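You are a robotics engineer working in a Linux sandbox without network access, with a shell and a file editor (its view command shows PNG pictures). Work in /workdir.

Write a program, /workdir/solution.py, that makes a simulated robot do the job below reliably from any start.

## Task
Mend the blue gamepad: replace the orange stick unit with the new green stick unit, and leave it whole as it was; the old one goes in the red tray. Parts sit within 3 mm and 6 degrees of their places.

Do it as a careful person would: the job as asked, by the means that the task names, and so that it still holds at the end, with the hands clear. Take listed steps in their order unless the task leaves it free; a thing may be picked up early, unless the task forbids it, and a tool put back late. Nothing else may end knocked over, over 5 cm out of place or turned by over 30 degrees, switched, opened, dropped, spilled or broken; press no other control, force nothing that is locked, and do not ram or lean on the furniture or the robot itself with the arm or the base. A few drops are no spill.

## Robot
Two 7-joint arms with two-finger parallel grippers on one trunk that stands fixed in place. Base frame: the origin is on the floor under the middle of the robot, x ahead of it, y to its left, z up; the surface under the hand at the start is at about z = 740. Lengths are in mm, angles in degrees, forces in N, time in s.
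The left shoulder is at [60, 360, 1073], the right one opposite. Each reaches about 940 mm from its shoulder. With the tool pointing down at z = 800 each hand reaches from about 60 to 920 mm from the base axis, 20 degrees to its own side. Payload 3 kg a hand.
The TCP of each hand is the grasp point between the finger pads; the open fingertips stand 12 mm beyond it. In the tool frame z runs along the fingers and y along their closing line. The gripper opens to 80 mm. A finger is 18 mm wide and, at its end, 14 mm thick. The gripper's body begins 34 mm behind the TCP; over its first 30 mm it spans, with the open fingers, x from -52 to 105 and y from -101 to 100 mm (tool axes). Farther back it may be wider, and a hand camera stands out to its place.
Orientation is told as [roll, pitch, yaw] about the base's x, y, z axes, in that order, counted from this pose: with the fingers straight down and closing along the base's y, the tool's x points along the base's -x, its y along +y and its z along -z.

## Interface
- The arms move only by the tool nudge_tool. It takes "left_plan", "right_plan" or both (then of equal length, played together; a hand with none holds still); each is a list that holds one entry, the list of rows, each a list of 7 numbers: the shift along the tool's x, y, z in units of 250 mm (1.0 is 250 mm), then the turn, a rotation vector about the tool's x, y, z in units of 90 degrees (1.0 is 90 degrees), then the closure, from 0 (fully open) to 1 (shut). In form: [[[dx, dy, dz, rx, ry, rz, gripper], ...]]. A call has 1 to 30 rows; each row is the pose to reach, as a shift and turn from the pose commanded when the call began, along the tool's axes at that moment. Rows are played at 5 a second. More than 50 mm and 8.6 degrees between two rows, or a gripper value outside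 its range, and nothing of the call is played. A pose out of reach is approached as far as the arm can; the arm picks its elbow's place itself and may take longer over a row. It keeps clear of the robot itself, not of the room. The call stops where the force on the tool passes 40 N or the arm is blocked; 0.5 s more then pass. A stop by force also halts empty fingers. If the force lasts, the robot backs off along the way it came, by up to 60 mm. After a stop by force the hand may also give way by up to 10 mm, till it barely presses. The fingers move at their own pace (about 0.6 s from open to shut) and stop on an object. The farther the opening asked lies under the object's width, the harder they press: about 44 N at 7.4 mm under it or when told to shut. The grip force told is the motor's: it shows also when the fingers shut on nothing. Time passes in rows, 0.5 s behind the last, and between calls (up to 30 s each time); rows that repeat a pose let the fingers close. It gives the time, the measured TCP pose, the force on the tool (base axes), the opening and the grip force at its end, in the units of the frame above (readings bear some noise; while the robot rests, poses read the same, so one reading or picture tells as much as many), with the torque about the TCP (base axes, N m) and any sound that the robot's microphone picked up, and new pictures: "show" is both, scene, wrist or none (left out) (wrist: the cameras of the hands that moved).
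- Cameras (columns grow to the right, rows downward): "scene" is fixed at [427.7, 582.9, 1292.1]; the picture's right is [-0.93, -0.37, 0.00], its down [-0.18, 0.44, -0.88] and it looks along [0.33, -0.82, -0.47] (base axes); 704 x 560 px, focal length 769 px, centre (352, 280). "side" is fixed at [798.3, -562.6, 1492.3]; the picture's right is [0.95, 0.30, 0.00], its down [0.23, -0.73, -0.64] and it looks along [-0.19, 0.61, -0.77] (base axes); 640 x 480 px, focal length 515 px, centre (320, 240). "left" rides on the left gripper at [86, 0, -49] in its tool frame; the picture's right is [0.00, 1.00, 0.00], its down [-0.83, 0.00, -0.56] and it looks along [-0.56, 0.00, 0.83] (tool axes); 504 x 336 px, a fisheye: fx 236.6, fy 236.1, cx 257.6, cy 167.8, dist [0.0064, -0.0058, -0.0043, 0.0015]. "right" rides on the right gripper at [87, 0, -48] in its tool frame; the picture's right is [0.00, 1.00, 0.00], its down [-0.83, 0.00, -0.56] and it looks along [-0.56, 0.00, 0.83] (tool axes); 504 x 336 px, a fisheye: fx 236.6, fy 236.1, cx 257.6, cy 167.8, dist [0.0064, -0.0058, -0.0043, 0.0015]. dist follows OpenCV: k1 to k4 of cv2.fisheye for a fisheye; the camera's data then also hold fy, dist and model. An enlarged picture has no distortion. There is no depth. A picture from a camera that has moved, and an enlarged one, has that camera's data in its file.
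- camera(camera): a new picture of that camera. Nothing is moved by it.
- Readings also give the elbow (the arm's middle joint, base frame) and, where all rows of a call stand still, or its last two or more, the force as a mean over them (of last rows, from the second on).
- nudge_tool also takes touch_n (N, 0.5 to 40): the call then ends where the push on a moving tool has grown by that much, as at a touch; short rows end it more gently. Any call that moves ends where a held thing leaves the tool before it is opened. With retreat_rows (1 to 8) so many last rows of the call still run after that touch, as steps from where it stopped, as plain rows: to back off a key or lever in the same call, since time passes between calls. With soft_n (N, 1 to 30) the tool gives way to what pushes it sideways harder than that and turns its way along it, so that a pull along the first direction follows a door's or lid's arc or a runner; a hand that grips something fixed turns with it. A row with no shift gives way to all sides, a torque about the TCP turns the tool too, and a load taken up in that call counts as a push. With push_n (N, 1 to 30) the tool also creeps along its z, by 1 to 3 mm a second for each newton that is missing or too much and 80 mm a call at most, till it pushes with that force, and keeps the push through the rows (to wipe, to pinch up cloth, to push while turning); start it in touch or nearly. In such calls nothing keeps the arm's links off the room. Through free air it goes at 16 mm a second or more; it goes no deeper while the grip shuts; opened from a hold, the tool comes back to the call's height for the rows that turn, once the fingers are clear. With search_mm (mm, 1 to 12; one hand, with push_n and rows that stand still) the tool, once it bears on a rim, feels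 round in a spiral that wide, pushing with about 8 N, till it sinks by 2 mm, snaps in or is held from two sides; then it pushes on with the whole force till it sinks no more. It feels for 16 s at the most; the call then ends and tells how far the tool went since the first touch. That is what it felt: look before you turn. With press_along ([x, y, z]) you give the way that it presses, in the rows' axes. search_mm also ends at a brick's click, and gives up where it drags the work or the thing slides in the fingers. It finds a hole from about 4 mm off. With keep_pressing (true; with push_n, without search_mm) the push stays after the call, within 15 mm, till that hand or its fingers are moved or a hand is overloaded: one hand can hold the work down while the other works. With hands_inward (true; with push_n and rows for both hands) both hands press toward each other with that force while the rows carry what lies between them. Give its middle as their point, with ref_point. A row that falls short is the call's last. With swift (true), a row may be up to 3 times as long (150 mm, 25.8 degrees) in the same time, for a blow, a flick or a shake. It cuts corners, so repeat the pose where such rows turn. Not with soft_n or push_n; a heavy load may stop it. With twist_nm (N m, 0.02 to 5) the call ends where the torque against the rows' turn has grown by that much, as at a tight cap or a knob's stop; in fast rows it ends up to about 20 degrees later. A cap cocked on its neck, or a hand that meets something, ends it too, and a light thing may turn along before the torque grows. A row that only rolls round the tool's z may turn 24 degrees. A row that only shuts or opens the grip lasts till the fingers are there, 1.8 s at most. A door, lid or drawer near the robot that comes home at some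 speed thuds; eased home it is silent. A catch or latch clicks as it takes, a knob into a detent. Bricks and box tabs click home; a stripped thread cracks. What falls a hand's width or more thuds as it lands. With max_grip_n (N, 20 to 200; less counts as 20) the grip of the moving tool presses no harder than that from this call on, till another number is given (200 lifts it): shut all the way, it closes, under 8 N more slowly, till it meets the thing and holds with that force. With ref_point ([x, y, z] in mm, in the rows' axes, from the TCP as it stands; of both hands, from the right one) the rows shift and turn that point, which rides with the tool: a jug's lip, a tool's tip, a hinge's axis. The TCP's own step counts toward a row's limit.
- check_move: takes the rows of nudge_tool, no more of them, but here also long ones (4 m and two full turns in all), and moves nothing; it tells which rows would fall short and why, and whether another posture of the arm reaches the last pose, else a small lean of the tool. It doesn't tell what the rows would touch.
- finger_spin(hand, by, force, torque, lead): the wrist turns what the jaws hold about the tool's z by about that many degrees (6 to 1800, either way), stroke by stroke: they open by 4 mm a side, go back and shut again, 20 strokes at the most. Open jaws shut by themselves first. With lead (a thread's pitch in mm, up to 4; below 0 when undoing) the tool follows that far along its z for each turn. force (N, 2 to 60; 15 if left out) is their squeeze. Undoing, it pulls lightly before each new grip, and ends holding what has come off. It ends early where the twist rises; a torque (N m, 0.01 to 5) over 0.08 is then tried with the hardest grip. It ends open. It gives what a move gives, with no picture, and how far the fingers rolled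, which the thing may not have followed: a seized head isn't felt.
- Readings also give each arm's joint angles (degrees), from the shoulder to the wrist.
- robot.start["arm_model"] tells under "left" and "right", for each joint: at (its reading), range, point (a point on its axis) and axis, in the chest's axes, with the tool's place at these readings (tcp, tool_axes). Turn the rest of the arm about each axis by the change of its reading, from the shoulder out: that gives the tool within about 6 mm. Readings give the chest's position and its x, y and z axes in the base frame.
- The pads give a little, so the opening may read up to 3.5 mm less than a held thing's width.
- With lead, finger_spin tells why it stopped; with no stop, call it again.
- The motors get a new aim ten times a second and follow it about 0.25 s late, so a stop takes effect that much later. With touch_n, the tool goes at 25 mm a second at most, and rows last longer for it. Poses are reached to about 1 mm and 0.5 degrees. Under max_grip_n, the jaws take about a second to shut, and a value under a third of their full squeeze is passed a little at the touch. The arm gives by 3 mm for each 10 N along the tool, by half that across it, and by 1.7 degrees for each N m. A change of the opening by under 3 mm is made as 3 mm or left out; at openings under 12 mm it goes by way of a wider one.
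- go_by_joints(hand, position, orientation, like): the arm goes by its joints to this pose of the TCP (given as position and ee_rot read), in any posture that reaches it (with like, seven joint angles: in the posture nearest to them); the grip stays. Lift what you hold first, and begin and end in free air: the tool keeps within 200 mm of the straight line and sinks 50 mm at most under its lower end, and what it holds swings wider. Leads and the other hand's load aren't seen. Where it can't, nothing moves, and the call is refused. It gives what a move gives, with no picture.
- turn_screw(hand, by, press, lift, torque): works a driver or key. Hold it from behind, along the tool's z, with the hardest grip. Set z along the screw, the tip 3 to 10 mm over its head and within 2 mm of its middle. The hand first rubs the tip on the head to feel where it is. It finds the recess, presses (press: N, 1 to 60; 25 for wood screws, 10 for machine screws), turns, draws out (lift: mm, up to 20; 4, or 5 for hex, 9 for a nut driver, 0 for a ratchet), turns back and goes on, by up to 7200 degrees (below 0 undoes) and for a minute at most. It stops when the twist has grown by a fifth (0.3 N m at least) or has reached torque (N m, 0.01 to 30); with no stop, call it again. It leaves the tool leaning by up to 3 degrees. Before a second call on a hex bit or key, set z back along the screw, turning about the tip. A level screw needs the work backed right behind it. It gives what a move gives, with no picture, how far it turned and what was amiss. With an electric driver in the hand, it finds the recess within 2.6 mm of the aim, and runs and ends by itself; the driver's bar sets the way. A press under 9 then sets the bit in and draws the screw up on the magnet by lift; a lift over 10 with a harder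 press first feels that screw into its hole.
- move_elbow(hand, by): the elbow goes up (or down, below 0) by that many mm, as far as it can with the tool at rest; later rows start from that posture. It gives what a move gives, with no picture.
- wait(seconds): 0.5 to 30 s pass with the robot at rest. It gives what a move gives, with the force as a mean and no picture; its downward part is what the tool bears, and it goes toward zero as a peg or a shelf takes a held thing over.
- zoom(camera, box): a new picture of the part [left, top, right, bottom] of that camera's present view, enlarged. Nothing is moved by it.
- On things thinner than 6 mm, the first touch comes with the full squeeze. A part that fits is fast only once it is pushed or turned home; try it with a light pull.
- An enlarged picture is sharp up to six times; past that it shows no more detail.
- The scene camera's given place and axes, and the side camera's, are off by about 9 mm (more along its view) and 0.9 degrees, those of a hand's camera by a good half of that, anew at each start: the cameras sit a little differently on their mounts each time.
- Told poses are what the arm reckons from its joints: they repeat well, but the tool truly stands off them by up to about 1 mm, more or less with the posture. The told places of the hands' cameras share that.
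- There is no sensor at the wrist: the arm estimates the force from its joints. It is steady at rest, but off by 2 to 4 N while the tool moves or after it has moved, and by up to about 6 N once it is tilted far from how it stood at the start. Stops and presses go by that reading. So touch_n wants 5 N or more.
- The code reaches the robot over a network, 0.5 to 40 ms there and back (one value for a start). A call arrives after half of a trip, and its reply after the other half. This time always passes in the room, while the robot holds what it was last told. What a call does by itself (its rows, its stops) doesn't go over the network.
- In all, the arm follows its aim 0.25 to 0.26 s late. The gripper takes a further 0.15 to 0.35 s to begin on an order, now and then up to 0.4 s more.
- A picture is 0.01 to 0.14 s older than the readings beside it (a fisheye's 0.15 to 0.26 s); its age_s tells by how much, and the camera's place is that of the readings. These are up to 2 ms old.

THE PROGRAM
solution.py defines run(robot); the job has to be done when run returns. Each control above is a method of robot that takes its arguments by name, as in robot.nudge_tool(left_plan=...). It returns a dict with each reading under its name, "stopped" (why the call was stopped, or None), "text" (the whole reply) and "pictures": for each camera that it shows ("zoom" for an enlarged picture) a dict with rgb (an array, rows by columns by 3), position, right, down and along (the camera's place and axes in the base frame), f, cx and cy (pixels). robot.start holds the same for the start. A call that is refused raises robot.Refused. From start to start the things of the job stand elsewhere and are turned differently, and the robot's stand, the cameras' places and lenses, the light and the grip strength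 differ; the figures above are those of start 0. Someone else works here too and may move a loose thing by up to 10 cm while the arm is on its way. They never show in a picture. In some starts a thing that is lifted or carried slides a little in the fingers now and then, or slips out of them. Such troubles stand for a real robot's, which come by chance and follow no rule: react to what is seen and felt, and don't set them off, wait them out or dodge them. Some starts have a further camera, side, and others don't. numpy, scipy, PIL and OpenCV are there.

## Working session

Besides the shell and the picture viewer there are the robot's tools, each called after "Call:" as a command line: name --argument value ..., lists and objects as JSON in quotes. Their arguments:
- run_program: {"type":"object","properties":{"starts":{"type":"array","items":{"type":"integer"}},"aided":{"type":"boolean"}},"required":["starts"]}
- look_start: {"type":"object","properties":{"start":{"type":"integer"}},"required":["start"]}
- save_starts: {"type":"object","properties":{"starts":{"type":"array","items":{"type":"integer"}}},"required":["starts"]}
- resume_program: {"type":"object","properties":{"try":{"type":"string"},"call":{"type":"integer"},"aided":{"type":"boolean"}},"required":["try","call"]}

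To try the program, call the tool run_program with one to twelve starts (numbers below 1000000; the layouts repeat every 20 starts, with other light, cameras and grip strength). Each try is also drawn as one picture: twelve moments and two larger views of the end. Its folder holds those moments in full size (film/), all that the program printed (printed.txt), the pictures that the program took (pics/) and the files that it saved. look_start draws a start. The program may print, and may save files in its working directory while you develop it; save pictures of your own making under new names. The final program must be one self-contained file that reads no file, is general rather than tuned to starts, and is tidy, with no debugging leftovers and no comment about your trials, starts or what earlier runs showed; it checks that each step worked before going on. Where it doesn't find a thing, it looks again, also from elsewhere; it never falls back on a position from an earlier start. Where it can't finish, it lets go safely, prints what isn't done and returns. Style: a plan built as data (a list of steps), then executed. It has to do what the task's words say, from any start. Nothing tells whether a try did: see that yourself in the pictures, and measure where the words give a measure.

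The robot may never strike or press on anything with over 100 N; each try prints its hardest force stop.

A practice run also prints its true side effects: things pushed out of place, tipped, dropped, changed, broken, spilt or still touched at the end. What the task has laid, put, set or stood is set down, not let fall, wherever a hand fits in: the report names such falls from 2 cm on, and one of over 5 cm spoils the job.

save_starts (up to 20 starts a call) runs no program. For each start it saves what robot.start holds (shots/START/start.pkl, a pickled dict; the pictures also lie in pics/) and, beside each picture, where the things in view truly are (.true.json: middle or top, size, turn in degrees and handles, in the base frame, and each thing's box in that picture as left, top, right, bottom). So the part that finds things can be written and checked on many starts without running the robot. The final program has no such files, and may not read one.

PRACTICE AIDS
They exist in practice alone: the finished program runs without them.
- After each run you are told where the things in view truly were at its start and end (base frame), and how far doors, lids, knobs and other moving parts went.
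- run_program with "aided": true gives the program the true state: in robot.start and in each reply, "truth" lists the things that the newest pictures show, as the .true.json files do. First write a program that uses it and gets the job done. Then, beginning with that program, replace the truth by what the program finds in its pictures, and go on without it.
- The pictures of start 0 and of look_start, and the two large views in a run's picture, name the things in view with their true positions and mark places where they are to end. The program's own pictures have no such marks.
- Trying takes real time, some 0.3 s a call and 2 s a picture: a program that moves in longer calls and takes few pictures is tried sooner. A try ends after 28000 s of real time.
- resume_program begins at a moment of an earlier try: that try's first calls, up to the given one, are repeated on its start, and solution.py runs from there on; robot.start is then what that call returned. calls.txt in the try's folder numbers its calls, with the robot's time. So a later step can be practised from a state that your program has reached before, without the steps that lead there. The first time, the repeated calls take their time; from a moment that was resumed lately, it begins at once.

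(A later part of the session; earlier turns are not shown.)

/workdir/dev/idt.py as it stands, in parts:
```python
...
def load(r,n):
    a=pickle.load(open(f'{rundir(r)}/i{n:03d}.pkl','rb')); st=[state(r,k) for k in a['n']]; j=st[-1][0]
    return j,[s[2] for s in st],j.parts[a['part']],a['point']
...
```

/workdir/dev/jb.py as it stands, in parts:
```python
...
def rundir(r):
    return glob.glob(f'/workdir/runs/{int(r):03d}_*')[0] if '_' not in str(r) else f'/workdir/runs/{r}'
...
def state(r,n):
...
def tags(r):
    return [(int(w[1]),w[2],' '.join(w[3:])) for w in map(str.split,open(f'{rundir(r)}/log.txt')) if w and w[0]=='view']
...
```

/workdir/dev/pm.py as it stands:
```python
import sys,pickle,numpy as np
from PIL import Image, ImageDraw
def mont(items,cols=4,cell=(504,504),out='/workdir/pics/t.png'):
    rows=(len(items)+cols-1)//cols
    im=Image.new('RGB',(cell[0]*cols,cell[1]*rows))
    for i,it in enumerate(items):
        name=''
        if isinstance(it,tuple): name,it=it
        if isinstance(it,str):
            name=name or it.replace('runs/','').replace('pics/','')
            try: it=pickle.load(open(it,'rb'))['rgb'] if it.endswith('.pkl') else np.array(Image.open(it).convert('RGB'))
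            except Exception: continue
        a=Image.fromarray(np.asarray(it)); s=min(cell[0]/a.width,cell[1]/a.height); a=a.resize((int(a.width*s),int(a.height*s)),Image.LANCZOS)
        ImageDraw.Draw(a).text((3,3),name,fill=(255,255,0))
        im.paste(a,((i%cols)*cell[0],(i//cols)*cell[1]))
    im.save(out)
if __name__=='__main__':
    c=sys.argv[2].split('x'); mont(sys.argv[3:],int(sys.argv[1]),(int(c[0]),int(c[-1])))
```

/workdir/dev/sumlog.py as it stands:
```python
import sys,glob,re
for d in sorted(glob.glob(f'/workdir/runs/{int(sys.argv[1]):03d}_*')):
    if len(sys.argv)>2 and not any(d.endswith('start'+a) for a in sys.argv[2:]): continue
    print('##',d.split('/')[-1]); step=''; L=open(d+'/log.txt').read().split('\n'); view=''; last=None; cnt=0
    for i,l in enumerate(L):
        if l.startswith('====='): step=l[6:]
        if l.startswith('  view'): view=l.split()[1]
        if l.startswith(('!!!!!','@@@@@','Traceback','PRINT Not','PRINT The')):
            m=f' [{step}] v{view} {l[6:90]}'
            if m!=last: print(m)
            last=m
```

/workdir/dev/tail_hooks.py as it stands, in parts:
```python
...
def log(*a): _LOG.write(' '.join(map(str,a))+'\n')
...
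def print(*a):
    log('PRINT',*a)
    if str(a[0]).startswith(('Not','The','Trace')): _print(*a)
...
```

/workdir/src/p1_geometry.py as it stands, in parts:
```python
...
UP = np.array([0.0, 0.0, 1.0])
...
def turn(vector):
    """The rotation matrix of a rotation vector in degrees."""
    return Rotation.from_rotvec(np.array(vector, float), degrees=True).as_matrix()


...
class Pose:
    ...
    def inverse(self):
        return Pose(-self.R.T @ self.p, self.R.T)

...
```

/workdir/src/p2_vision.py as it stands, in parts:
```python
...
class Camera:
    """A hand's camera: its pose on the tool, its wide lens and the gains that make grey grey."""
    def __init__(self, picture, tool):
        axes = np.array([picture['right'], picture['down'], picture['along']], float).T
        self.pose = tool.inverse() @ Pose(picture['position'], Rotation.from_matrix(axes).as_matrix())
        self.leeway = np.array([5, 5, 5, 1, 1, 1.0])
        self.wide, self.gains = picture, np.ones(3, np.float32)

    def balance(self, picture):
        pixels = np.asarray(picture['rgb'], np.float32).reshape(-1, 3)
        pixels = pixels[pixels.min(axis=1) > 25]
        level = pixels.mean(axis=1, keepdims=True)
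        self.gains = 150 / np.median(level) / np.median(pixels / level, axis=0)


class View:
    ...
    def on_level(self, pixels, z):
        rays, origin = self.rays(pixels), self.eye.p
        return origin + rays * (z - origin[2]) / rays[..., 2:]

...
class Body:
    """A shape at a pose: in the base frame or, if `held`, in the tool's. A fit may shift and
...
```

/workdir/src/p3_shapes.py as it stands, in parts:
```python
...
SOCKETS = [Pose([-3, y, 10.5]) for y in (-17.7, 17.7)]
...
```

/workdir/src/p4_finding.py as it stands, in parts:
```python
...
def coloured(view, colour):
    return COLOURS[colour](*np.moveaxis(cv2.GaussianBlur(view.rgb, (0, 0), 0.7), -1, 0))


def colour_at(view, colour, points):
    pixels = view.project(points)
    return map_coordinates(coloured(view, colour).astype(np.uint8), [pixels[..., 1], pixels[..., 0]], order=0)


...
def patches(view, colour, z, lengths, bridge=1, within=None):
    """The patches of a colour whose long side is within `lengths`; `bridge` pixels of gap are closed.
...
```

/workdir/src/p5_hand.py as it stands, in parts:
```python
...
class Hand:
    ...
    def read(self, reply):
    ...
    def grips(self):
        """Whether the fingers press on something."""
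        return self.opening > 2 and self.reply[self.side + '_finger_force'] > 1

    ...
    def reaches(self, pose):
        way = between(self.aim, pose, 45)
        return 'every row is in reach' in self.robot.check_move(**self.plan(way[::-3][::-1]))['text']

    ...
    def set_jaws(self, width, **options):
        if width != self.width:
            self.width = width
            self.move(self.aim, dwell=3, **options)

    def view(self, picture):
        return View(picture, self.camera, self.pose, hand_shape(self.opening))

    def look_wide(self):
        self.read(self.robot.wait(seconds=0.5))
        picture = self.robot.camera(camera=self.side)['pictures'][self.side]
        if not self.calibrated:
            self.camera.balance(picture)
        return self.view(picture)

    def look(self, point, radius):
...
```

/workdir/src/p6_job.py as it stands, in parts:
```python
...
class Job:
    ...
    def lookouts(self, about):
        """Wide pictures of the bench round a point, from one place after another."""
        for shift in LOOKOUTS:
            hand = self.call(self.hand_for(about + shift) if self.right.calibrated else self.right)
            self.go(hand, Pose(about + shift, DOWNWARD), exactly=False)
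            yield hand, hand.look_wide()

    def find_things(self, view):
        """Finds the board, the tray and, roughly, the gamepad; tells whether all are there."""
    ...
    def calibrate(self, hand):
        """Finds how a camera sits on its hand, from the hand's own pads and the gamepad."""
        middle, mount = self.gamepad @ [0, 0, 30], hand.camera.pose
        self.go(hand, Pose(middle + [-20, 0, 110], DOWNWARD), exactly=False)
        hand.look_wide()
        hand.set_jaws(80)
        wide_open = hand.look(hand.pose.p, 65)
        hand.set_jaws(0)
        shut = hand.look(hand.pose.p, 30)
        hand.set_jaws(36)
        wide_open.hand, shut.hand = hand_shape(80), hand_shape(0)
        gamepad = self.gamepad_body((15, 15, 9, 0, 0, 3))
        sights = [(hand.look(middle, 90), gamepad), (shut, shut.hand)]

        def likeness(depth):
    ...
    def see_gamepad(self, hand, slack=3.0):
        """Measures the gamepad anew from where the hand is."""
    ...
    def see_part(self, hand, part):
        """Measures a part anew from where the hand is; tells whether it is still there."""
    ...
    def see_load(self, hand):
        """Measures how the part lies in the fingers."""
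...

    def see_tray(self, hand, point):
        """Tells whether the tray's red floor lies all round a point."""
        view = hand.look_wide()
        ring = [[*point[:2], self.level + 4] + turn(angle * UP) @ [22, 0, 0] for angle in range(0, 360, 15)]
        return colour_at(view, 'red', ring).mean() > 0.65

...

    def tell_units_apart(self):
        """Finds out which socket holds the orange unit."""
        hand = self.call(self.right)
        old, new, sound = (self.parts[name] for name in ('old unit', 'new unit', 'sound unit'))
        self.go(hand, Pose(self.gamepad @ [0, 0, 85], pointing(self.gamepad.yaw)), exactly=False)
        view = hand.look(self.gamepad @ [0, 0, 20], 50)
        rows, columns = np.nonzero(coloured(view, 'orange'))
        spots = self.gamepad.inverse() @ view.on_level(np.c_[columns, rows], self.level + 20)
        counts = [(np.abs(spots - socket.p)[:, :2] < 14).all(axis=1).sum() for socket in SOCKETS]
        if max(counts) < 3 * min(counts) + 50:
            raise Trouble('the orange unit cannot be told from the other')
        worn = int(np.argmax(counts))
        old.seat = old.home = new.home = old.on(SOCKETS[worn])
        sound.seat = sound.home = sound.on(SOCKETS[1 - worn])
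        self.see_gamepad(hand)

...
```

Call:
run_program --starts '[4,5,6,11]' --aided true

```text
start 4: the program ran to its end; ended at 476 s after 432 calls; force stops 0; side effects: none; picture: runs/032_start4/film.png
truly, at the start (base frame, mm): green stick unit middle [817.0, 111.0, 761.0], turned 168.0 degrees; black thumb grip middle [676.0, -82.0, 787.0], turned -90.0 degrees; black thumb grip middle [676.0, -117.0, 787.0], turned -90.0 degrees; stick cover middle [679.0, -100.0, 771.0], turned -90.0 degrees; mend tray top [760.0, -295.0, 750.0], turned -90.0 degrees; blue gamepad middle [672.0, -100.0, 760.0], turned -90.0 degrees; yellow cloth middle [649.0, 451.0, 763.0], its own corners [[648.0, 458.0, 741.0], [619.0, 357.0, 741.0], [632.0, 427.0, 800.0], [670.0, 569.0, 741.0]], 22% lying open; red tray middle [760.0, -295.0, 757.0], turned -90.0 degrees; brown work board middle [700.0, -100.0, 762.0], turned -90.0 degrees; blue patch lead middle [653.0, -628.0, 742.0]; yellow patch lead middle [678.0, -628.0, 742.0]; blue jack plug middle [788.0, -526.0, 746.0], turned -90.0 degrees; white patch lead middle [704.0, -628.0, 742.0]; red patch lead middle [731.0, -628.0, 742.0]
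truly, at the end (base frame, mm): green stick unit middle [676.0, -83.0, 772.0], turned 90.0 degrees; black thumb grip middle [676.0, -83.0, 787.0], turned -86.0 degrees; black thumb grip middle [677.0, -118.0, 787.0], turned -90.0 degrees; stick cover middle [679.0, -100.0, 771.0], turned -90.0 degrees; orange stick unit middle [758.0, -292.0, 765.0], turned -90.0 degrees; mend tray top [760.0, -295.0, 750.0], turned -90.0 degrees; yellow cloth middle [649.0, 451.0, 763.0], its own corners [[648.0, 458.0, 741.0], [619.0, 357.0, 741.0], [632.0, 427.0, 800.0], [670.0, 569.0, 741.0]], 22% lying open; blue patch lead middle [653.0, -628.0, 742.0]; yellow patch lead middle [678.0, -628.0, 742.0]; white patch lead middle [704.0, -628.0, 742.0]; red tray middle [760.0, -295.0, 757.0], turned -90.0 degrees; red patch lead middle [731.0, -628.0, 742.0]; blue jack plug middle [788.0, -526.0, 746.0], turned -90.0 degrees; green patch lead middle [758.0, -628.0, 742.0]; yellow jack plug middle [816.0, -544.0, 746.0], turned -90.0 degrees
The gamepad is mended.

start 5: the program ran to its end; ended at 339 s after 297 calls; force stops 0; side effects: none; picture: runs/032_start5/film.png
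truly, at the start (base frame, mm): green stick unit middle [660.0, 113.0, 761.0], turned -145.0 degrees; black thumb grip middle [626.0, 18.0, 787.0], turned -90.0 degrees; black thumb grip middle [626.0, -17.0, 787.0], turned -90.0 degrees; stick cover middle [629.0, 0.0, 771.0], turned -90.0 degrees; mend tray top [710.0, -195.0, 750.0], turned -90.0 degrees; blue gamepad middle [622.0, 0.0, 760.0], turned -90.0 degrees; brown work board middle [650.0, 0.0, 762.0], turned -90.0 degrees; red tray middle [710.0, -195.0, 757.0], turned -90.0 degrees; yellow cloth middle [599.0, 552.0, 763.0], its own corners [[597.0, 558.0, 741.0], [569.0, 457.0, 741.0], [581.0, 527.0, 800.0], [620.0, 670.0, 741.0]], 22% lying open
truly, at the end (base frame, mm): green stick unit middle [545.0, 1.0, 761.0], turned -90.0 degrees; green stick unit middle [625.0, -17.0, 772.0], turned -90.0 degrees; black thumb grip middle [634.0, -124.0, 754.0], turned -90.0 degrees; black thumb grip middle [564.0, -214.0, 754.0], turned -90.0 degrees; stick cover middle [560.0, -130.0, 755.0], turned -90.0 degrees; orange stick unit middle [626.0, 17.0, 772.0], turned -90.0 degrees; mend tray top [710.0, -195.0, 750.0], turned -90.0 degrees; yellow cloth middle [599.0, 552.0, 763.0], its own corners [[597.0, 558.0, 741.0], [569.0, 457.0, 741.0], [581.0, 527.0, 800.0], [620.0, 670.0, 741.0]], 22% lying open; blue patch lead middle [604.0, -528.0, 742.0]; yellow patch lead middle [629.0, -528.0, 742.0]; white patch lead middle [654.0, -528.0, 742.0]; red patch lead middle [681.0, -528.0, 742.0]; green patch lead middle [708.0, -528.0, 742.0]; blue jack plug middle [738.0, -426.0, 746.0], turned -90.0 degrees; yellow jack plug middle [766.0, -444.0, 746.0], turned -90.0 degrees; white jack plug middle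 [794.0, -462.0, 746.0], turned -90.0 degrees
Not done: put the orange unit in the tray; fit the green unit; check the other unit; snap the cover on; put on the left thumb grip; put on the right thumb grip; check the left thumb grip; check the tray; take the hands away

start 6: the program ran to its end; ended at 816 s after 951 calls; force stops 0; side effects: none; picture: runs/032_start6/film.png
truly, at the start (base frame, mm): green stick unit middle [777.0, 193.0, 761.0], turned 45.0 degrees; black thumb grip middle [626.0, 68.0, 787.0], turned -90.0 degrees; black thumb grip middle [626.0, 33.0, 787.0], turned -90.0 degrees; stick cover middle [629.0, 50.0, 771.0], turned -90.0 degrees; mend tray top [710.0, -145.0, 750.0], turned -90.0 degrees; red tray middle [710.0, -145.0, 757.0], turned -90.0 degrees; blue gamepad middle [622.0, 50.0, 760.0], turned -90.0 degrees; brown work board middle [650.0, 50.0, 762.0], turned -90.0 degrees; yellow cloth middle [599.0, 601.0, 763.0], its own corners [[598.0, 608.0, 741.0], [569.0, 507.0, 741.0], [582.0, 577.0, 800.0], [620.0, 719.0, 741.0]], 22% lying open
truly, at the end (base frame, mm): green stick unit middle [544.0, 51.0, 761.0], turned 90.0 degrees; green stick unit middle [626.0, 33.0, 772.0], turned -90.0 degrees; black thumb grip middle [633.0, -77.0, 754.0], turned -90.0 degrees; black thumb grip middle [564.0, -166.0, 754.0], turned -90.0 degrees; stick cover middle [560.0, -82.0, 755.0], turned -90.0 degrees; orange stick unit middle [542.0, 94.0, 761.0], turned -90.0 degrees; mend tray top [710.0, -145.0, 750.0], turned -90.0 degrees; blue patch lead middle [603.0, -478.0, 742.0]; yellow patch lead middle [628.0, -478.0, 742.0]; white patch lead middle [654.0, -478.0, 742.0]; red patch lead middle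 [681.0, -478.0, 742.0]; green patch lead middle [708.0, -478.0, 742.0]; blue jack plug middle [738.0, -376.0, 746.0], turned -90.0 degrees; yellow jack plug middle [766.0, -394.0, 746.0], turned -90.0 degrees; blue jack plug middle [738.0, -580.0, 746.0], turned -90.0 degrees; yellow jack plug middle [766.0, -562.0, 746.0], turned -90.0 degrees
Not done: put the orange unit in the tray; fit the green unit; check the other unit; snap the cover on; put on the left thumb grip; put on the right thumb grip; check the left thumb grip; check the tray; take the hands away

start 11: the program ran to its end; ended at 348 s after 342 calls; force stops 0; side effects: none; picture: runs/032_start11/film.png
truly, at the start (base frame, mm): green stick unit middle [727.0, 182.0, 761.0], turned -130.0 degrees; black thumb grip middle [676.0, 68.0, 787.0], turned -90.0 degrees; black thumb grip middle [676.0, 33.0, 787.0], turned -90.0 degrees; stick cover middle [679.0, 50.0, 771.0], turned -90.0 degrees; mend tray top [760.0, -145.0, 750.0], turned -90.0 degrees; red tray middle [760.0, -145.0, 757.0], turned -90.0 degrees; blue gamepad middle [672.0, 50.0, 760.0], turned -90.0 degrees; brown work board middle [700.0, 50.0, 762.0], turned -90.0 degrees; blue jack plug middle [788.0, -376.0, 746.0], turned -90.0 degrees; blue patch lead middle [654.0, -478.0, 742.0]; yellow patch lead middle [679.0, -478.0, 742.0]
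truly, at the end (base frame, mm): green stick unit middle [595.0, 51.0, 761.0], turned -90.0 degrees; green stick unit middle [676.0, 33.0, 772.0], turned -90.0 degrees; black thumb grip middle [684.0, -76.0, 754.0], turned -90.0 degrees; black thumb grip middle [614.0, -165.0, 754.0], turned -90.0 degrees; stick cover middle [610.0, -82.0, 755.0], turned -90.0 degrees; orange stick unit middle [608.0, 8.0, 761.0], turned -90.0 degrees; mend tray top [760.0, -144.0, 750.0], turned -90.0 degrees; blue patch lead middle [654.0, -478.0, 742.0]; yellow patch lead middle [679.0, -478.0, 742.0]; white patch lead middle [704.0, -478.0, 742.0]; red patch lead middle [731.0, -478.0, 742.0]; green patch lead middle [758.0, -478.0, 742.0]; blue jack plug middle [788.0, -376.0, 746.0], turned -90.0 degrees; yellow jack plug middle [816.0, -394.0, 746.0], turned -90.0 degrees; blue jack plug middle [788.0, -580.0, 746.0], turned -90.0 degrees; yellow jack plug middle [816.0, -562.0, 746.0], turned -90.0 degrees
Not done: put the orange unit in the tray; fit the green unit; check the other unit; snap the cover on; put on the left thumb grip; put on the right thumb grip; check the left thumb grip; check the tray; take the hands away
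```

```bash
cd /workdir && python3 dev/sumlog.py 32
```

```text
## 032_start11
 [right thumb grip board] v19 jolt take [ -3. -29.   0.   0.   0.   4.]
 [right thumb grip board] v20 the gamepad is not where it was
 [left thumb grip board] v26 jolt take [  1. -22.   0.   0.   0.  11.]
 [left thumb grip board] v27 the gamepad is not where it was
 [cover board] v33 jolt take [48. -2.  0.  0.  0.  3.]
 [cover board] v34 the gamepad is not where it was
 [old unit tray] v43 jolt take [-56.  35.   0.   0.   0.  -5.]
 [old unit tray] v44 the gamepad is not where it was
 [old unit tray] v48 jolt tray [44. 27.  0.  0.  0. -4.]
 [old unit tray] v50 the old unit did not go down into its place
 [old unit tray] v52 the old unit did not go down into its place
 [old unit tray] v54 the old unit did not go down into its place
 [old unit tray] v56 the old unit did not go down into its place
 [old unit tray] v58 the old unit did not go down into its place
 [old unit tray] v60 the old unit did not go down into its place
 [old unit tray] v62 the old unit did not go down into its place
 [old unit tray] v64 Not done: put the orange unit in the tray; fit the green unit; check the other unit;
## 032_start4
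 [right thumb grip board] v20 jolt take [  2. -15.   0.   0.   0.  -8.]
 [right thumb grip board] v21 the gamepad is not where it was
 [old unit tray] v38 jolt take [-18.  32.   0.   0.   0.   1.]
 [old unit tray] v39 the gamepad is not where it was
 [old unit tray] v43 jolt tray [-40. -30.   0.   0.   0.   2.]
 [old unit tray] v44 the tray is not where it was
 [new unit home] v51 jolt home [ 9. 24.  0.  0.  0.  9.]
 [new unit home] v52 the gamepad is not where it was
 [cover home] v60 jolt home [  2. -14.   0.   0.   0.  -1.]
 [cover home] v61 the gamepad is not where it was
 [old unit tray] v81 The gamepad is mended.
## 032_start5
 [old unit tray] v30 jolt take [-2.  9.  0.  0.  0. -0.]
 [old unit tray] v31 the gamepad is not where it was
 [old unit tray] v37 the board, the gamepad and the tray were not all seen
 [old unit tray] v43 the board, the gamepad and the tray were not all seen
 [old unit tray] v49 the board, the gamepad and the tray were not all seen
 [old unit tray] v55 the board, the gamepad and the tray were not all seen
 [old unit tray] v61 the board, the gamepad and the tray were not all seen
 [old unit tray] v67 the board, the gamepad and the tray were not all seen
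 [old unit tray] v73 the board, the gamepad and the tray were not all seen
 [old unit tray] v73 Not done: put the orange unit in the tray; fit the green unit; check the other unit;
## 032_start6
 [right thumb grip board] v20 jolt take [-30.  76.   0.   0.   0.   8.]
 [right thumb grip board] v21 the gamepad is not where it was
 [cover board] v31 jolt take [15. 16.  0.  0.  0. -4.]
 [cover board] v32 the gamepad is not where it was
 [old unit tray] v41 jolt take [ 37. -15.   0.   0.   0.  -8.]
 [old unit tray] v42 the gamepad is not where it was
 [old unit tray] v46 jolt tray [-31. -77.   0.   0.   0.  10.]
 [old unit tray] v46 the old unit cannot be set down as it is held
 [old unit tray] v64 the old unit did not stay upright
 [old unit tray] v84 the old unit did not stay upright
 [old unit tray] v104 the old unit did not stay upright
 [old unit tray] v124 the old unit did not stay upright
 [old unit tray] v144 the old unit did not stay upright
 [old unit tray] v164 the old unit did not stay upright
 [old unit tray] v164 Not done: put the orange unit in the tray; fit the green unit; check the other unit;
```

```bash
cd /workdir && cat dev/jb.py; sed -n '/jolt take/,$p' runs/032_start5/log.txt | head -40; python3 - <<'EOF'
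import pickle,cv2,numpy as np
ims=[]
for n in range(32,38):
    d=pickle.load(open(f'/workdir/runs/032_start5/v{n:03d}.pkl','rb'))
    ims.append(cv2.imdecode(d['jpg'],1)[:,:,::-1])
cv2.imwrite('/workdir/pics/s5.png',np.vstack([np.hstack(ims[:3]),np.hstack(ims[3:])]))
EOF
```

```text
import sys; sys.path.insert(0,'/workdir/dev')
import glob,pickle,json,time,re
for _f in sorted(glob.glob('/workdir/src/p*.py')): exec(compile(open(_f).read(),_f,'exec'))
from pm import mont
_src=open('/workdir/dev/core.py').read(); exec(_src[_src.index('def draw'):])
np.set_printoptions(suppress=True,precision=2,linewidth=200)
def rundir(r):
    return glob.glob(f'/workdir/runs/{int(r):03d}_*')[0] if '_' not in str(r) else f'/workdir/runs/{r}'
class _FR:
    def __init__(s): s.start=pickle.load(open('/workdir/shots/0/start.pkl','rb'))
_fr=_FR()
def state(r,n):
    d=pickle.load(open(f'{rundir(r)}/v{n:03d}.pkl','rb')); d['rgb']=cv2.imdecode(d['jpg'],-1)
    j=Job(_fr); P=lambda x:None if x is None else Pose(*x)
    j.gamepad=P(d['gamepad']); j.level=d['level']
    if d.get('board') is not None: j.board,j.tray=Patch(d['board']),Patch(d['tray'])
    for k,p in d['parts'].items():
        q=j.parts[k]; q.pose,q.seat,q.held,q.home,q.last=P(p['pose']),P(p['seat']),P(p['held']),P(p.get('home')),p.get('last')
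    h=getattr(j,d['side']); h.pose=h.aim=P(d['tool']); h.opening=d['opening']; h.camera.pose=P(d['mount']); h.camera.gains=d['gains']; h.load=j.parts.get(d['load'])
    v=h.view(d); v.d=d; v.n=n; return j,h,v
def tags(r):
    return [(int(w[1]),w[2],' '.join(w[3:])) for w in map(str.split,open(f'{rundir(r)}/log.txt')) if w and w[0]=='view']
def shown(v,b,others=(),k=1,crop=None,gain=1.):
    o=Outline(v,b,others); o.find_edges(.6); return draw(v,[o],k,crop,gain)
def raw(v,gain=1.): return np.clip(v.rgb*gain,0,255).astype(np.uint8)
def redo(r,n,k=1):
    j,h,v=state(r,n); tag=v.d['tag']; h.look=lambda *a:v; bodies=[]
    g=globals(); f0=g['fit']
    def f(s,others=(),*a,**kw):
        o=f0(s,others,*a,**kw); bodies.append((s[0][1],others)); return o
    g['fit']=f
    try:
        name=tag.split('<')[0].split(':'); part=j.parts.get(name[1].replace('_',' ')) if len(name)>1 else None
        if name[0]=='see_gamepad': j.see_gamepad(h)
        elif name[0]=='see_load': j.see_load(h)
        elif name[0]=='see_part': j.see_part(h,part)
    except Trouble as t: print(t)
    finally: g['fit']=f0
    if not bodies: return (f'{r}/{n} {tag}',raw(v))
    b,o=max(bodies[1:] or bodies,key=lambda x:x[0].match)
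    return (f'{r}/{n} {tag} {b.match:.2f}',shown(v,b,o,k))
if __name__=='__main__':
    cols=int(sys.argv[1]); size=int(sys.argv[2]); ims=[]
    for a in sys.argv[3:]:
        if '=' in a: r=a.rstrip('=')
        elif a.startswith('r'): ims.append((f'{r}/{a}',raw(state(r,int(a[1:]))[2])))
        else: ims.append(redo(r,int(a)))
    mont(ims,cols,(size,size))
@@@@@ jolt take [-2.  9.  0.  0.  0. -0.]
#150 t178 r 3 [623.1  27.3 812.2] y-0p0 err [-0.7 -0.5 -0.5] 0.2 F [0 0 2] o 58.3 g 0.0  
#151 t180 r 1 [622.9  27.1 812. ] y-0p0 err [0.2 0.3 0.1] 0.2 F [0 0 1] o 18.3 g 0.1  
  view 31 right see_gamepad<line_up
     fit 0.12/600 [622.1  10.2 746. ] y0.1 t0.0
!!!!! the gamepad is not where it was
PRINT Hitch: the gamepad is not where it was
#156 t185 r 6 [622.9  27.2 852.1] y-0p0 err [-0.   0.2  0.1] 0.1 F [ 1 -1 -1] o 18.3 g 0.0  
#157 t187 r 6 [586.    9.6 996.8] y0p0 err [-0.1 -1.   0.5] 0.2 F [-1  1  1] o 18.3 g 0.2  
  view 32 right lookouts<<genexpr>
#160 t190 r 5 [ 546.     9.6 1066.8] y0p0 err [-0.4 -0.4  0. ] 0.2 F [ 1  0 -1] o 18.3 g 0.0  
  view 33 right lookouts<<genexpr>
#163 t193 r 6 [ 666.   -40.4 1006.8] y0p0 err [ 0.  -0.1 -0.1] 0.3 F [ 2  1 -1] o 18.3 g 0.0  
  view 34 right lookouts<<genexpr>
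#166 t196 r 8 [ 616.   159.6 1026.8] y0p0 err [-1.3 -0.1  0. ] 0.2 F [-1  1 -1] o 18.3 g 0.1  
  view 35 right lookouts<<genexpr>
#169 t200 r 10 [ 616.  -160.4 1026.8] y0p0 err [ 0.8 -0.1  0.3] 0.2 F [ 1  2 -1] o 18.3 g 0.1  
  view 36 right lookouts<<genexpr>
#172 t203 r 8 [ 456.     9.6 1006.8] y0p0 err [0.4 0.  0.2] 0.2 F [0 0 0] o 18.3 g 0.0  
  view 37 right lookouts<<genexpr>
!!!!! the board, the gamepad and the tray were not all seen
PRINT Hitch: the board, the gamepad and the tray were not all seen
#177 t208 r 6 [586.    9.6 996.8] y0p0 err [ 0.3  0.1 -0.5] 0.1 F [-1  0  0] o 18.3 g 0.2  
  view 38 right lookouts<<genexpr>
#180 t211 r 5 [ 546.     9.6 1066.8] y0p0 err [0.5 0.3 0.3] 0.1 F [ 0  0 -1] o 18.3 g 0.0  
  view 39 right lookouts<<genexpr>
#183 t214 r 6 [ 666.   -40.4 1006.8] y0p0 err [ 0.7 -0.4 -0.9] 0.1 F [1 0 0] o 18.3 g 0.0  
  view 40 right lookouts<<genexpr>
#186 t218 r 8 [ 616.   159.6 1026.8] y0p0 err [-0.3 -0.3  0.1] 0.1 F [ 0  0 -1] o 18.3 g 0.0  
  view 41 right lookouts<<genexpr>
#189 t221 r 10 [ 616.  -160.4 1026.8] y0p0 err [-0.3 -0.4 -0.4] 0.1 F [0 1 0] o 18.3 g 0.1  
  view 42 right lookouts<<genexpr>
#192 t225 r 8 [ 456.     9.6 1006.8] y0p0 err [0.  0.4 0. ] 0.1 F [1 0 0] o 18.3 g 0.0  
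  view 43 right lookouts<<genexpr>
!!!!! the board, the gamepad and the tray were not all seen
PRINT Hitch: the board, the gamepad and the tray were not all seen
#197 t230 r 6 [586.    9.6 996.8] y0p0 err [ 0.  -0.3  0.3] 0.1 F [ 0  0 -1] o 18.3 g 0.0  
  view 44 right lookouts<<genexpr>
#200 t233 r 5 [ 546.     9.6 1066.8] y0p0 err [0.2 0.3 0.7] 0.1 F [0 0 0] o 18.3 g 0.1  
  view 45 right lookouts<<genexpr>
```

View /workdir/pics/s5.png

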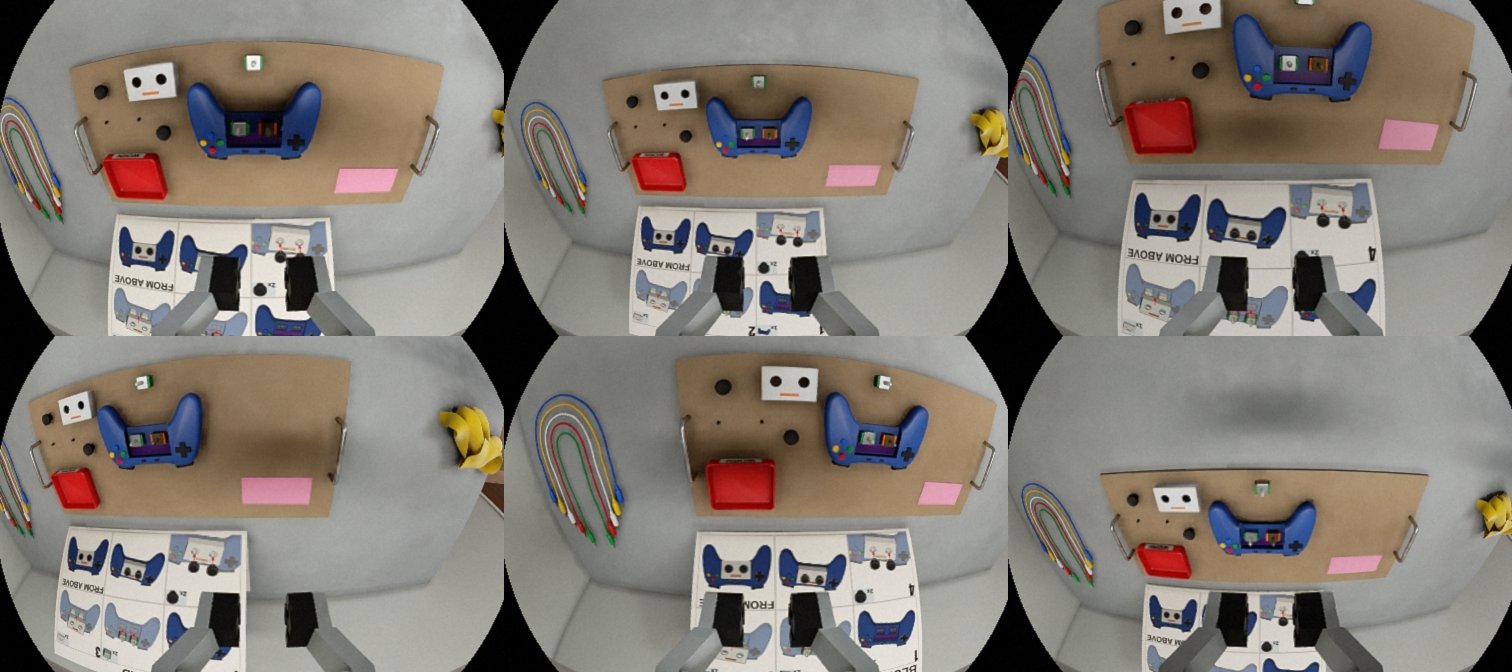

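```bash
cd /workdir && cat > /tmp/t.py <<'EOF'
exec(open('/workdir/dev/jb.py').read().split("if __name__")[0])
ims=[]
for n in [1]+list(range(32,38)):
    j,h,v=state('032_start5',n)
    boards = patches(v, 'board', j.level, (400, 800), 3)
    print(n,'gains',h.camera.gains,'level',j.level,'boards',[(b.pose.p,b.size) for b in boards])
    print('   blue',[(p.pose.p,p.size) for p in patches(v, 'blue', j.level + 15, (30, 220), 5) if boards and boards[0].reaches(p.pose.p,-15)])
    print('   red',[(p.pose.p,p.size) for p in patches(v, 'red', j.level + 20, (40, 235), 3)])
    print('   ',j.find_things(v))
EOF
python3 /tmp/t.py
```

```text
1 gains [1.23 1.24 1.3 ] level 745.0 boards [(array([652.74,  11.77, 745.  ]), array([268.91, 606.5 ]))]
   blue [(array([622.96,   7.59, 760.  ]), array([109.68, 173.67]))]
   red [(array([ 710.58, -192.9 ,  765.  ]), array([ 91.45, 108.71]))]
    True
32 gains [1.04 1.2  1.39] level 746.666767249804 boards []
   blue []
   red [(array([ 705.97, -192.15,  766.67]), array([ 88.05, 110.61]))]
    False
33 gains [1.04 1.2  1.39] level 746.666767249804 boards []
   blue []
   red [(array([ 705.39, -192.25,  766.67]), array([ 86.07, 105.76]))]
    False
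34 gains [1.04 1.2  1.39] level 746.666767249804 boards []
   blue []
   red [(array([ 707.58, -191.92,  766.67]), array([ 83.71, 105.65]))]
    False
35 gains [1.04 1.2  1.39] level 746.666767249804 boards []
   blue []
   red [(array([ 707.41, -188.13,  766.67]), array([ 83.51, 119.19]))]
    False
36 gains [1.04 1.2  1.39] level 746.666767249804 boards []
   blue []
   red [(array([ 705.64, -195.64,  766.67]), array([ 86.24, 101.27]))]
    False
37 gains [1.04 1.2  1.39] level 746.666767249804 boards []
   blue []
   red [(array([ 703.47, -192.17,  766.67]), array([ 93.77, 107.25]))]
    False
```

```bash
cd /workdir && cat > /tmp/t.py <<'EOF'
import pickle,glob,numpy as np,os
np.set_printoptions(suppress=True,precision=2,linewidth=200)
for d in sorted(glob.glob('/workdir/runs/03[0-2]_*')):
    T=[(int(w[1]),w[2],' '.join(w[3:])) for w in map(str.split,open(f'{d}/log.txt')) if w and w[0]=='view']
    G={}
    for n,s,t in T:
        g=pickle.load(open(f'{d}/v{n:03d}.pkl','rb'))['gains']; G.setdefault((s,tuple(np.round(g,2))),n)
    print(os.path.basename(d),' | '.join(f'{s[0]} v{n} {np.array(g)/g[1]} x{g[1]:.2f}' for (s,g),n in G.items()))
EOF
python3 /tmp/t.py
```

```text
030_start40 r v1 [0.94 1.   1.13] x1.27 | r v2 [0.86 1.   1.23] x1.50 | l v11 [0.91 1.   1.16] x1.40
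030_start41 r v1 [0.98 1.   1.02] x1.21 | r v2 [0.88 1.   1.06] x1.29 | l v11 [0.92 1.   1.05] x1.24
030_start42 r v1 [0.93 1.   1.08] x1.19 | r v2 [0.88 1.   1.12] x1.36
030_start43 r v1 [0.97 1.   1.08] x1.18 | r v2 [0.93 1.   1.14] x1.37 | l v11 [0.93 1.   1.12] x1.42
030_start44 r v1 [0.88 1.   1.16] x1.35 | r v2 [0.85 1.   1.23] x1.56 | l v11 [0.92 1.   1.13] x1.35
030_start45 r v1 [0.95 1.   1.1 ] x1.07 | r v2 [0.92 1.   1.15] x1.23
030_start46 r v1 [0.93 1.   1.14] x1.32 | r v2 [0.85 1.   1.24] x1.48 | l v11 [0.84 1.   1.21] x1.47
030_start47 r v1 [0.96 1.   0.99] x1.35 | r v2 [0.92 1.   1.02] x1.56 | l v11 [0.93 1.   1.01] x1.28
030_start48 r v1 [1.01 1.   1.05] x1.10 | r v2 [0.98 1.   1.07] x1.23
030_start49 r v1 [1.   1.   1.06] x1.08 | r v2 [0.95 1.   1.1 ] x1.25 | l v11 [0.96 1.   1.05] x1.24
031_start18 r v1 [1.01 1.   1.09] x1.48 | r v2 [0.97 1.   1.16] x1.74 | l v67 [0.91 1.   1.18] x1.70
031_start2 r v1 [1.03 1.   1.04] x1.04 | r v2 [0.94 1.   1.1 ] x1.15
031_start31 r v1 [0.96 1.   1.12] x1.38 | r v2 [0.85 1.   1.25] x1.41 | l v10 [0.93 1.   1.11] x1.27
031_start8 r v1 [1.05 1.   1.  ] x1.09 | r v2 [0.93 1.   1.07] x1.36 | l v40 [0.96 1.   1.05] x1.11
032_start11 r v1 [0.97 1.   1.09] x1.20 | r v2 [0.94 1.   1.13] x1.43 | l v10 [0.92 1.   1.15] x1.30
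032_start4 r v1 [0.96 1.   1.05] x1.17 | r v2 [0.91 1.   1.11] x1.32 | l v11 [0.9 1.  1.1] x1.18
032_start5 r v1 [0.99 1.   1.05] x1.24 | r v2 [0.87 1.   1.16] x1.20
032_start6 r v1 [0.99 1.   1.09] x1.20 | r v2 [0.96 1.   1.11] x1.40 | l v11 [0.98 1.   1.07] x1.18
```

```bash
cd /workdir && ls runs/030_start40 | head -20; ls runs/030_start40/pics | head; cat > /tmp/t.py <<'EOF'
exec(open('/workdir/dev/jb.py').read().split("if __name__")[0])
import os
class C: pass
for s in range(20):
    st=pickle.load(open(f'/workdir/shots/{s}/start.pkl','rb')); out=[]
    for side in ('right','left'):
        c=C(); Camera.balance(c,st['pictures'][side]); out.append(f"{side[0]} {c.gains/c.gains[1]} x{c.gains[1]:.2f} at {np.round(st[side+'_position'])}")
    R=sorted(glob.glob(f'/workdir/runs/*_start{s}/v001.pkl'))
    if R:
        d=pickle.load(open(R[-1],'rb')); g=d.get('gains')
        if g is not None: out.append(f"v1 {g/g[1]} x{g[1]:.2f}")
    print(s,' | '.join(out))
EOF
python3 /tmp/t.py
```

```text
calls.txt
film
film.png
i009.pkl
i010.pkl
i015.pkl
log.txt
pics
printed.txt
solution.py
v001.pkl
v002.pkl
v003.pkl
v004.pkl
v005.pkl
v006.pkl
v007.pkl
v008.pkl
v009.pkl
v010.pkl
000_left.json
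000_left.png
000_right.json
000_right.png
000_scene.json
000_scene.png
000_side.json
000_side.png
005_right.json
005_right.png
0 r [0.92 1.   1.14] x1.09 at [ 632. -270. 1045.] | l [0.95 1.   1.12] x0.95 at [ 514.  166. 1055.] | v1 [0.92 1.   1.13] x1.01
1 r [1.   1.   1.03] x1.19 at [ 511. -349. 1014.] | l [0.99 1.   1.05] x1.15 at [ 522.  134. 1067.] | v1 [0.99 1.   1.04] x1.19
2 r [1.03 1.   1.05] x0.92 at [ 601. -153. 1087.] | l [1.01 1.   1.03] x0.84 at [ 493.  249. 1098.] | v1 [1.03 1.   1.04] x1.04
3 r [0.89 1.   1.1 ] x1.17 at [ 553. -276. 1095.] | l [0.96 1.   1.05] x1.18 at [ 529.  187. 1009.] | v1 [0.88 1.   1.09] x1.29
4 r [0.96 1.   1.06] x1.20 at [ 522. -386. 1056.] | l [0.94 1.   1.06] x0.96 at [551. 168. 999.] | v1 [0.96 1.   1.05] x1.17
5 r [1.   1.   1.04] x1.13 at [ 471. -238. 1094.] | l [0.98 1.   1.06] x1.00 at [ 580.  215. 1037.] | v1 [0.99 1.   1.04] x1.24
6 r [1.   1.   1.08] x1.10 at [ 502. -139. 1078.] | l [1.01 1.   1.05] x0.99 at [ 541.  303. 1083.] | v1 [0.99 1.   1.09] x1.20
7 r [1.   1.   1.09] x1.43 at [ 477. -328. 1055.] | l [0.91 1.   1.14] x1.21 at [ 549.  102. 1004.] | v1 [0.99 1.   1.1 ] x1.53
8 r [1.06 1.   1.  ] x1.20 at [ 530. -218. 1071.] | l [1.   1.   1.02] x1.06 at [ 631.  285. 1022.] | v1 [1.05 1.   1.01] x1.09
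9 r [0.98 1.   1.07] x1.12 at [ 605. -188. 1058.] | l [0.98 1.   1.05] x0.98 at [ 473.  219. 1089.] | v1 [0.98 1.   1.06] x1.21
10 r [0.98 1.   1.05] x1.34 at [ 509. -216.  994.] | l [1.02 1.   1.03] x1.19 at [ 526.  177. 1063.] | v1 [0.97 1.   1.06] x1.42
11 r [0.98 1.   1.1 ] x1.13 at [ 531. -158. 1022.] | l [0.98 1.   1.09] x1.12 at [ 584.  252. 1091.] | v1 [0.97 1.   1.09] x1.20
12 r [0.98 1.   1.11] x1.26 at [ 460. -286. 1048.] | l [1.01 1.   1.09] x1.43 at [657. 130. 998.] | v1 [0.97 1.   1.12] x1.31
13 r [0.95 1.   1.08] x1.26 at [ 444. -262. 1060.] | l [0.95 1.   1.08] x1.22 at [ 578.  138. 1062.]
14 r [0.96 1.   1.06] x1.31 at [ 521. -168. 1060.] | l [0.91 1.   1.08] x1.40 at [ 633.  227. 1006.]
15 r [1.01 1.   1.  ] x1.08 at [ 519. -261. 1088.] | l [1.02 1.   1.01] x0.98 at [597. 265. 996.] | v1 [1. 1. 1.] x1.10
16 r [1.05 1.   1.03] x1.44 at [ 592. -311. 1062.] | l [0.99 1.   1.09] x1.23 at [ 624.  206. 1036.]
17 r [0.99 1.   1.1 ] x0.98 at [ 551. -267. 1073.] | l [0.99 1.   1.08] x0.93 at [ 568.  208. 1030.]
18 r [1.01 1.   1.1 ] x1.55 at [ 457. -242. 1044.] | l [0.96 1.   1.12] x1.32 at [ 658.  148. 1098.] | v1 [1.01 1.   1.1 ] x1.48
19 r [0.93 1.   1.12] x1.40 at [ 531. -170. 1012.] | l [0.94 1.   1.13] x1.13 at [ 531.  209. 1027.]
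```

```bash
cd /workdir && python3 - <<'EOF'
def sub(path, old, new):
    s=open(path).read(); assert s.count(old)==1,(path,old,s.count(old)); open(path,'w').write(s.replace(old,new))
sub('src/p2_vision.py',
"""        self.wide, self.gains = picture, np.ones(3, np.float32)

    def balance(self, picture):
        pixels = np.asarray(picture['rgb'], np.float32).reshape(-1, 3)
        pixels = pixels[pixels.min(axis=1) > 25]
        level = pixels.mean(axis=1, keepdims=True)
        self.gains = 150 / np.median(level) / np.median(pixels / level, axis=0)
""",
"""        self.wide = picture
        pixels = np.asarray(picture['rgb'], np.float32).reshape(-1, 3)
        pixels = pixels[pixels.min(axis=1) > 25]
        level = pixels.mean(axis=1, keepdims=True)
        self.gains = 172 / np.median(level) / np.median(pixels / level, axis=0)
""")
sub('src/p5_hand.py',
"""        picture = self.robot.camera(camera=self.side)['pictures'][self.side]
        if not self.calibrated:
            self.camera.balance(picture)
        return self.view(picture)
""",
"""        return self.view(self.robot.camera(camera=self.side)['pictures'][self.side])
""")
sub('src/p6_job.py',
"""        hand.look_wide()
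        hand.set_jaws(80)
""",
"""        hand.set_jaws(80)
""")
EOF
cat > dev/gaineval.py <<'EOF'
exec(open('/workdir/dev/jb.py').read().split("if __name__")[0])
import os,collections
def newgain(r,side):
    rgb=cv2.imread(f'{rundir(r)}/pics/000_{side}.png')[:,:,::-1]
    p=rgb.astype(np.float32).reshape(-1,3); p=p[p.min(1)>25]; l=p.mean(1,keepdims=True)
    return 172/np.median(l)/np.median(p/l,axis=0)
def both(r,n):
    out=[]
    for new in (0,1):
        j,h,v=state(r,n)
        if new:
            h.camera.gains=newgain(r,h.side); d=v.d; v=h.view(d); v.d=d
        out.append((j,h,v))
    return out
if __name__=='__main__':
  mode=sys.argv[1]
  for r in sorted(os.path.basename(x) for a in sys.argv[2:] for x in glob.glob(f'/workdir/runs/{a}')):
    res=collections.defaultdict(list)
    for n,side,tag in tags(r):
        name=tag.split('<')[0].split(':'); row=[]
        if mode=='masks' and name[0] not in('lookouts','see_tray','tell_units_apart'): continue
        if mode=='fits' and name[0] not in('see_gamepad','see_load','see_part'): continue
        for j,h,v in both(r,n):
            h.look=lambda *a:v
            part=j.parts.get(name[1].replace('_',' ')) if len(name)>1 else None
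            if name[0]=='lookouts': row.append(int(j.find_things(v)))
            elif name[0]=='see_tray':
                point=h.pose@h.load.held@h.load.centre
                ring=[[*point[:2],j.level+4]+turn(a*UP)@[22,0,0] for a in range(0,360,15)]
                row.append(round(float(colour_at(v,'red',ring).mean()),2))
            elif name[0]=='tell_units_apart':
                rows,columns=np.nonzero(coloured(v,'orange')); spots=j.gamepad.inverse()@v.on_level(np.c_[columns,rows],j.level+20)
                row.append([int((np.abs(spots-s.p)[:,:2]<14).all(axis=1).sum()) for s in SOCKETS])
            else:
                bodies=[]; g=globals(); f0=g['fit']
                def f(s,*a,**kw): f0(s,*a,**kw); bodies.append(s[0][1])
                g['fit']=f
                try:
                    if name[0]=='see_gamepad': j.see_gamepad(h,14 if 'survey' in tag or 'visit' in tag else 3)
                    elif name[0]=='see_load': h.reply=dict(h.reply,**{h.side+'_finger_force':40}); j.see_load(h)
                    else: j.see_part(h,part)
                except Trouble: pass
                finally: g['fit']=f0
                row.append(max(bodies,key=Body.evidence) if bodies else None)
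        if mode=='masks': res[name[0]].append(row)
        elif row[0] is not None:
            a,b=row; res[name[0]].append((a.match,b.match,np.linalg.norm(a.pose.p-b.pose.p),n))
    if mode=='masks': print(r,' | '.join(f'{k} {v}' for k,v in res.items()).replace(', ',','))
    else:
        print(r,' | '.join(f"{k} {np.mean(v,0)[:2]} dmax {np.array([x for x in v if x[0]>.6])[:,2].max():.2f} worst {np.array([x[1]-x[0] for x in v]).min():.2f}" for k,v in res.items()),flush=True)
EOF
python3 dev/gaineval.py masks '03[0-2]_*' '029_*' | cut -c1-420
```

```text
029_start0 lookouts [[1,1],[1,1],[1,1],[1,0],[1,0],[1,0],[0,0],[0,0]] | tell_units_apart [[[0,2633],[0,2656]]] | see_tray [[0.83,0.83]]
029_start12 lookouts [[1,1],[1,1],[1,1],[1,1],[1,1],[1,1],[1,1],[1,1],[1,1],[1,1],[1,1],[1,1],[1,1],[1,1],[1,0],[1,1],[1,1],[1,1],[1,0],[1,1],[1,1],[1,1],[1,1],[1,1],[1,1],[1,1],[1,1],[1,1],[1,1],[1,0]] | tell_units_apart [[[0,2223],[0,2373]]] | see_tray [[0.92,0.92]]
029_start15 lookouts [[1,1],[1,1],[1,1],[1,1],[1,1],[1,1],[1,1],[0,0],[1,1],[1,1],[1,1],[1,1],[1,1],[0,0],[1,1],[1,1],[1,1],[1,1],[1,1],[0,0],[1,1],[1,1],[1,1],[1,1],[1,1],[0,0],[1,1],[1,1],[1,1],[1,1],[1,1],[0,0],[1,1],[1,1],[1,1],[1,1],[1,1],[0,0]] | tell_units_apart [[[0,2592],[0,2611]]] | see_tray [[1.0,1.0]]
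029_start3 lookouts [[1,1],[0,1],[0,0],[0,1],[0,1],[0,1],[0,1],[0,1],[0,1]] | tell_units_apart [[[0,2328],[0,2474]]] | see_tray [[0.88,0.88]]
030_start40 lookouts [[1,1],[1,1]] | tell_units_apart [[[0,2466],[0,2557]]] | see_tray [[0.92,0.96]]
030_start41 lookouts [[1,1],[1,1]] | tell_units_apart [[[0,2322],[0,2451]]] | see_tray [[0.96,1.0]]
030_start42 lookouts [[1,1],[1,1],[1,1]] | tell_units_apart [[[0,2581],[0,2608]]] | see_tray [[1.0,1.0]]
030_start43 lookouts [[1,1],[1,1],[1,1]] | tell_units_apart [[[0,2484],[0,2515]]] | see_tray [[0.92,0.96]]
030_start44 lookouts [[1,1],[1,1],[0,0]] | tell_units_apart [[[0,2523],[0,2578]]] | see_tray [[1.0,1.0]]
030_start45 lookouts [[1,1],[1,1],[1,1]] | tell_units_apart [[[0,2672],[0,2742]]] | see_tray [[1.0,1.0]]
030_start46 lookouts [[1,1],[1,1]] | tell_units_apart [[[0,2316],[0,2399]]] | see_tray [[1.0,1.0]]
030_start47 lookouts [[1,1],[1,1]] | tell_units_apart [[[0,2440],[0,2436]]] | see_tray [[1.0,1.0]]
030_start48 lookouts [[1,1],[1,1]] | tell_units_apart [[[0,2614],[0,2653]]] | see_tray [[1.0,1.0]]
030_start49 lookouts [[1,1],[1,1]] | tell_units_apart [[[0,2556],[0,2613]]] | see_tray [[1.0,1.0]]
031_start18 lookouts [[1,1],[1,1],[1,1],[1,0],[1,1],[1,1],[1,1],[1,1],[1,1],[1,0],[1,1],[1,1]] | tell_units_apart [[[0,2295],[0,2368]]] | see_tray [[1.0,1.0]]
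031_start2 lookouts [[1,1],[1,1],[0,1],[1,1],[1,1],[1,1]] | tell_units_apart [[[0,2551],[0,2613]]] | see_tray [[1.0,1.0]]
031_start31 lookouts [[1,1],[1,1],[0,1],[0,0],[0,1],[0,0]] | tell_units_apart [[[0,2241],[0,2375]]] | see_tray [[1.0,1.0]]
031_start8 lookouts [[1,1],[1,1],[0,1],[0,1],[0,1],[0,1],[0,1],[0,1]] | tell_units_apart [[[0,2434],[0,2530]]] | see_tray [[0.88,0.92]]
032_start11 lookouts [[1,1],[1,1],[1,1],[1,1],[1,1],[1,1]] | tell_units_apart [[[0,2581],[0,2580]]] | see_tray [[1.0,1.0],[1.0,1.0],[1.0,1.0],[1.0,1.0],[1.0,1.0],[1.0,1.0],[1.0,1.0]]
032_start4 lookouts [[1,1],[1,1],[1,1],[1,1],[1,1],[1,1],[1,1]] | tell_units_apart [[[0,2587],[0,2663]]] | see_tray [[0.17,0.17],[1.0,1.0]]
032_start5 lookouts [[1,1],[0,1],[0,1],[0,1],[0,1],[0,1],[0,1],[0,1],[0,1],[0,1],[0,1],[0,1],[0,1],[0,1],[0,1],[0,1],[0,1],[0,1],[0,1],[0,1],[0,1],[0,1],[0,1],[0,1],[0,1],[0,1],[0,1],[0,1],[0,1],[0,1],[0,1],[0,1],[0,1],[0,1],[0,1],[0,1],[0,1],[0,1],[0,1],[0,1],[0,1],[0,1],[0,1],[0,1]] | tell_units_apart [[[0,2332],[0,2514]]]
032_start6 lookouts [[1,1],[1,1],[1,1],[1,1],[1,1]] | tell_units_apart [[[0,2604],[0,2624]]]
```

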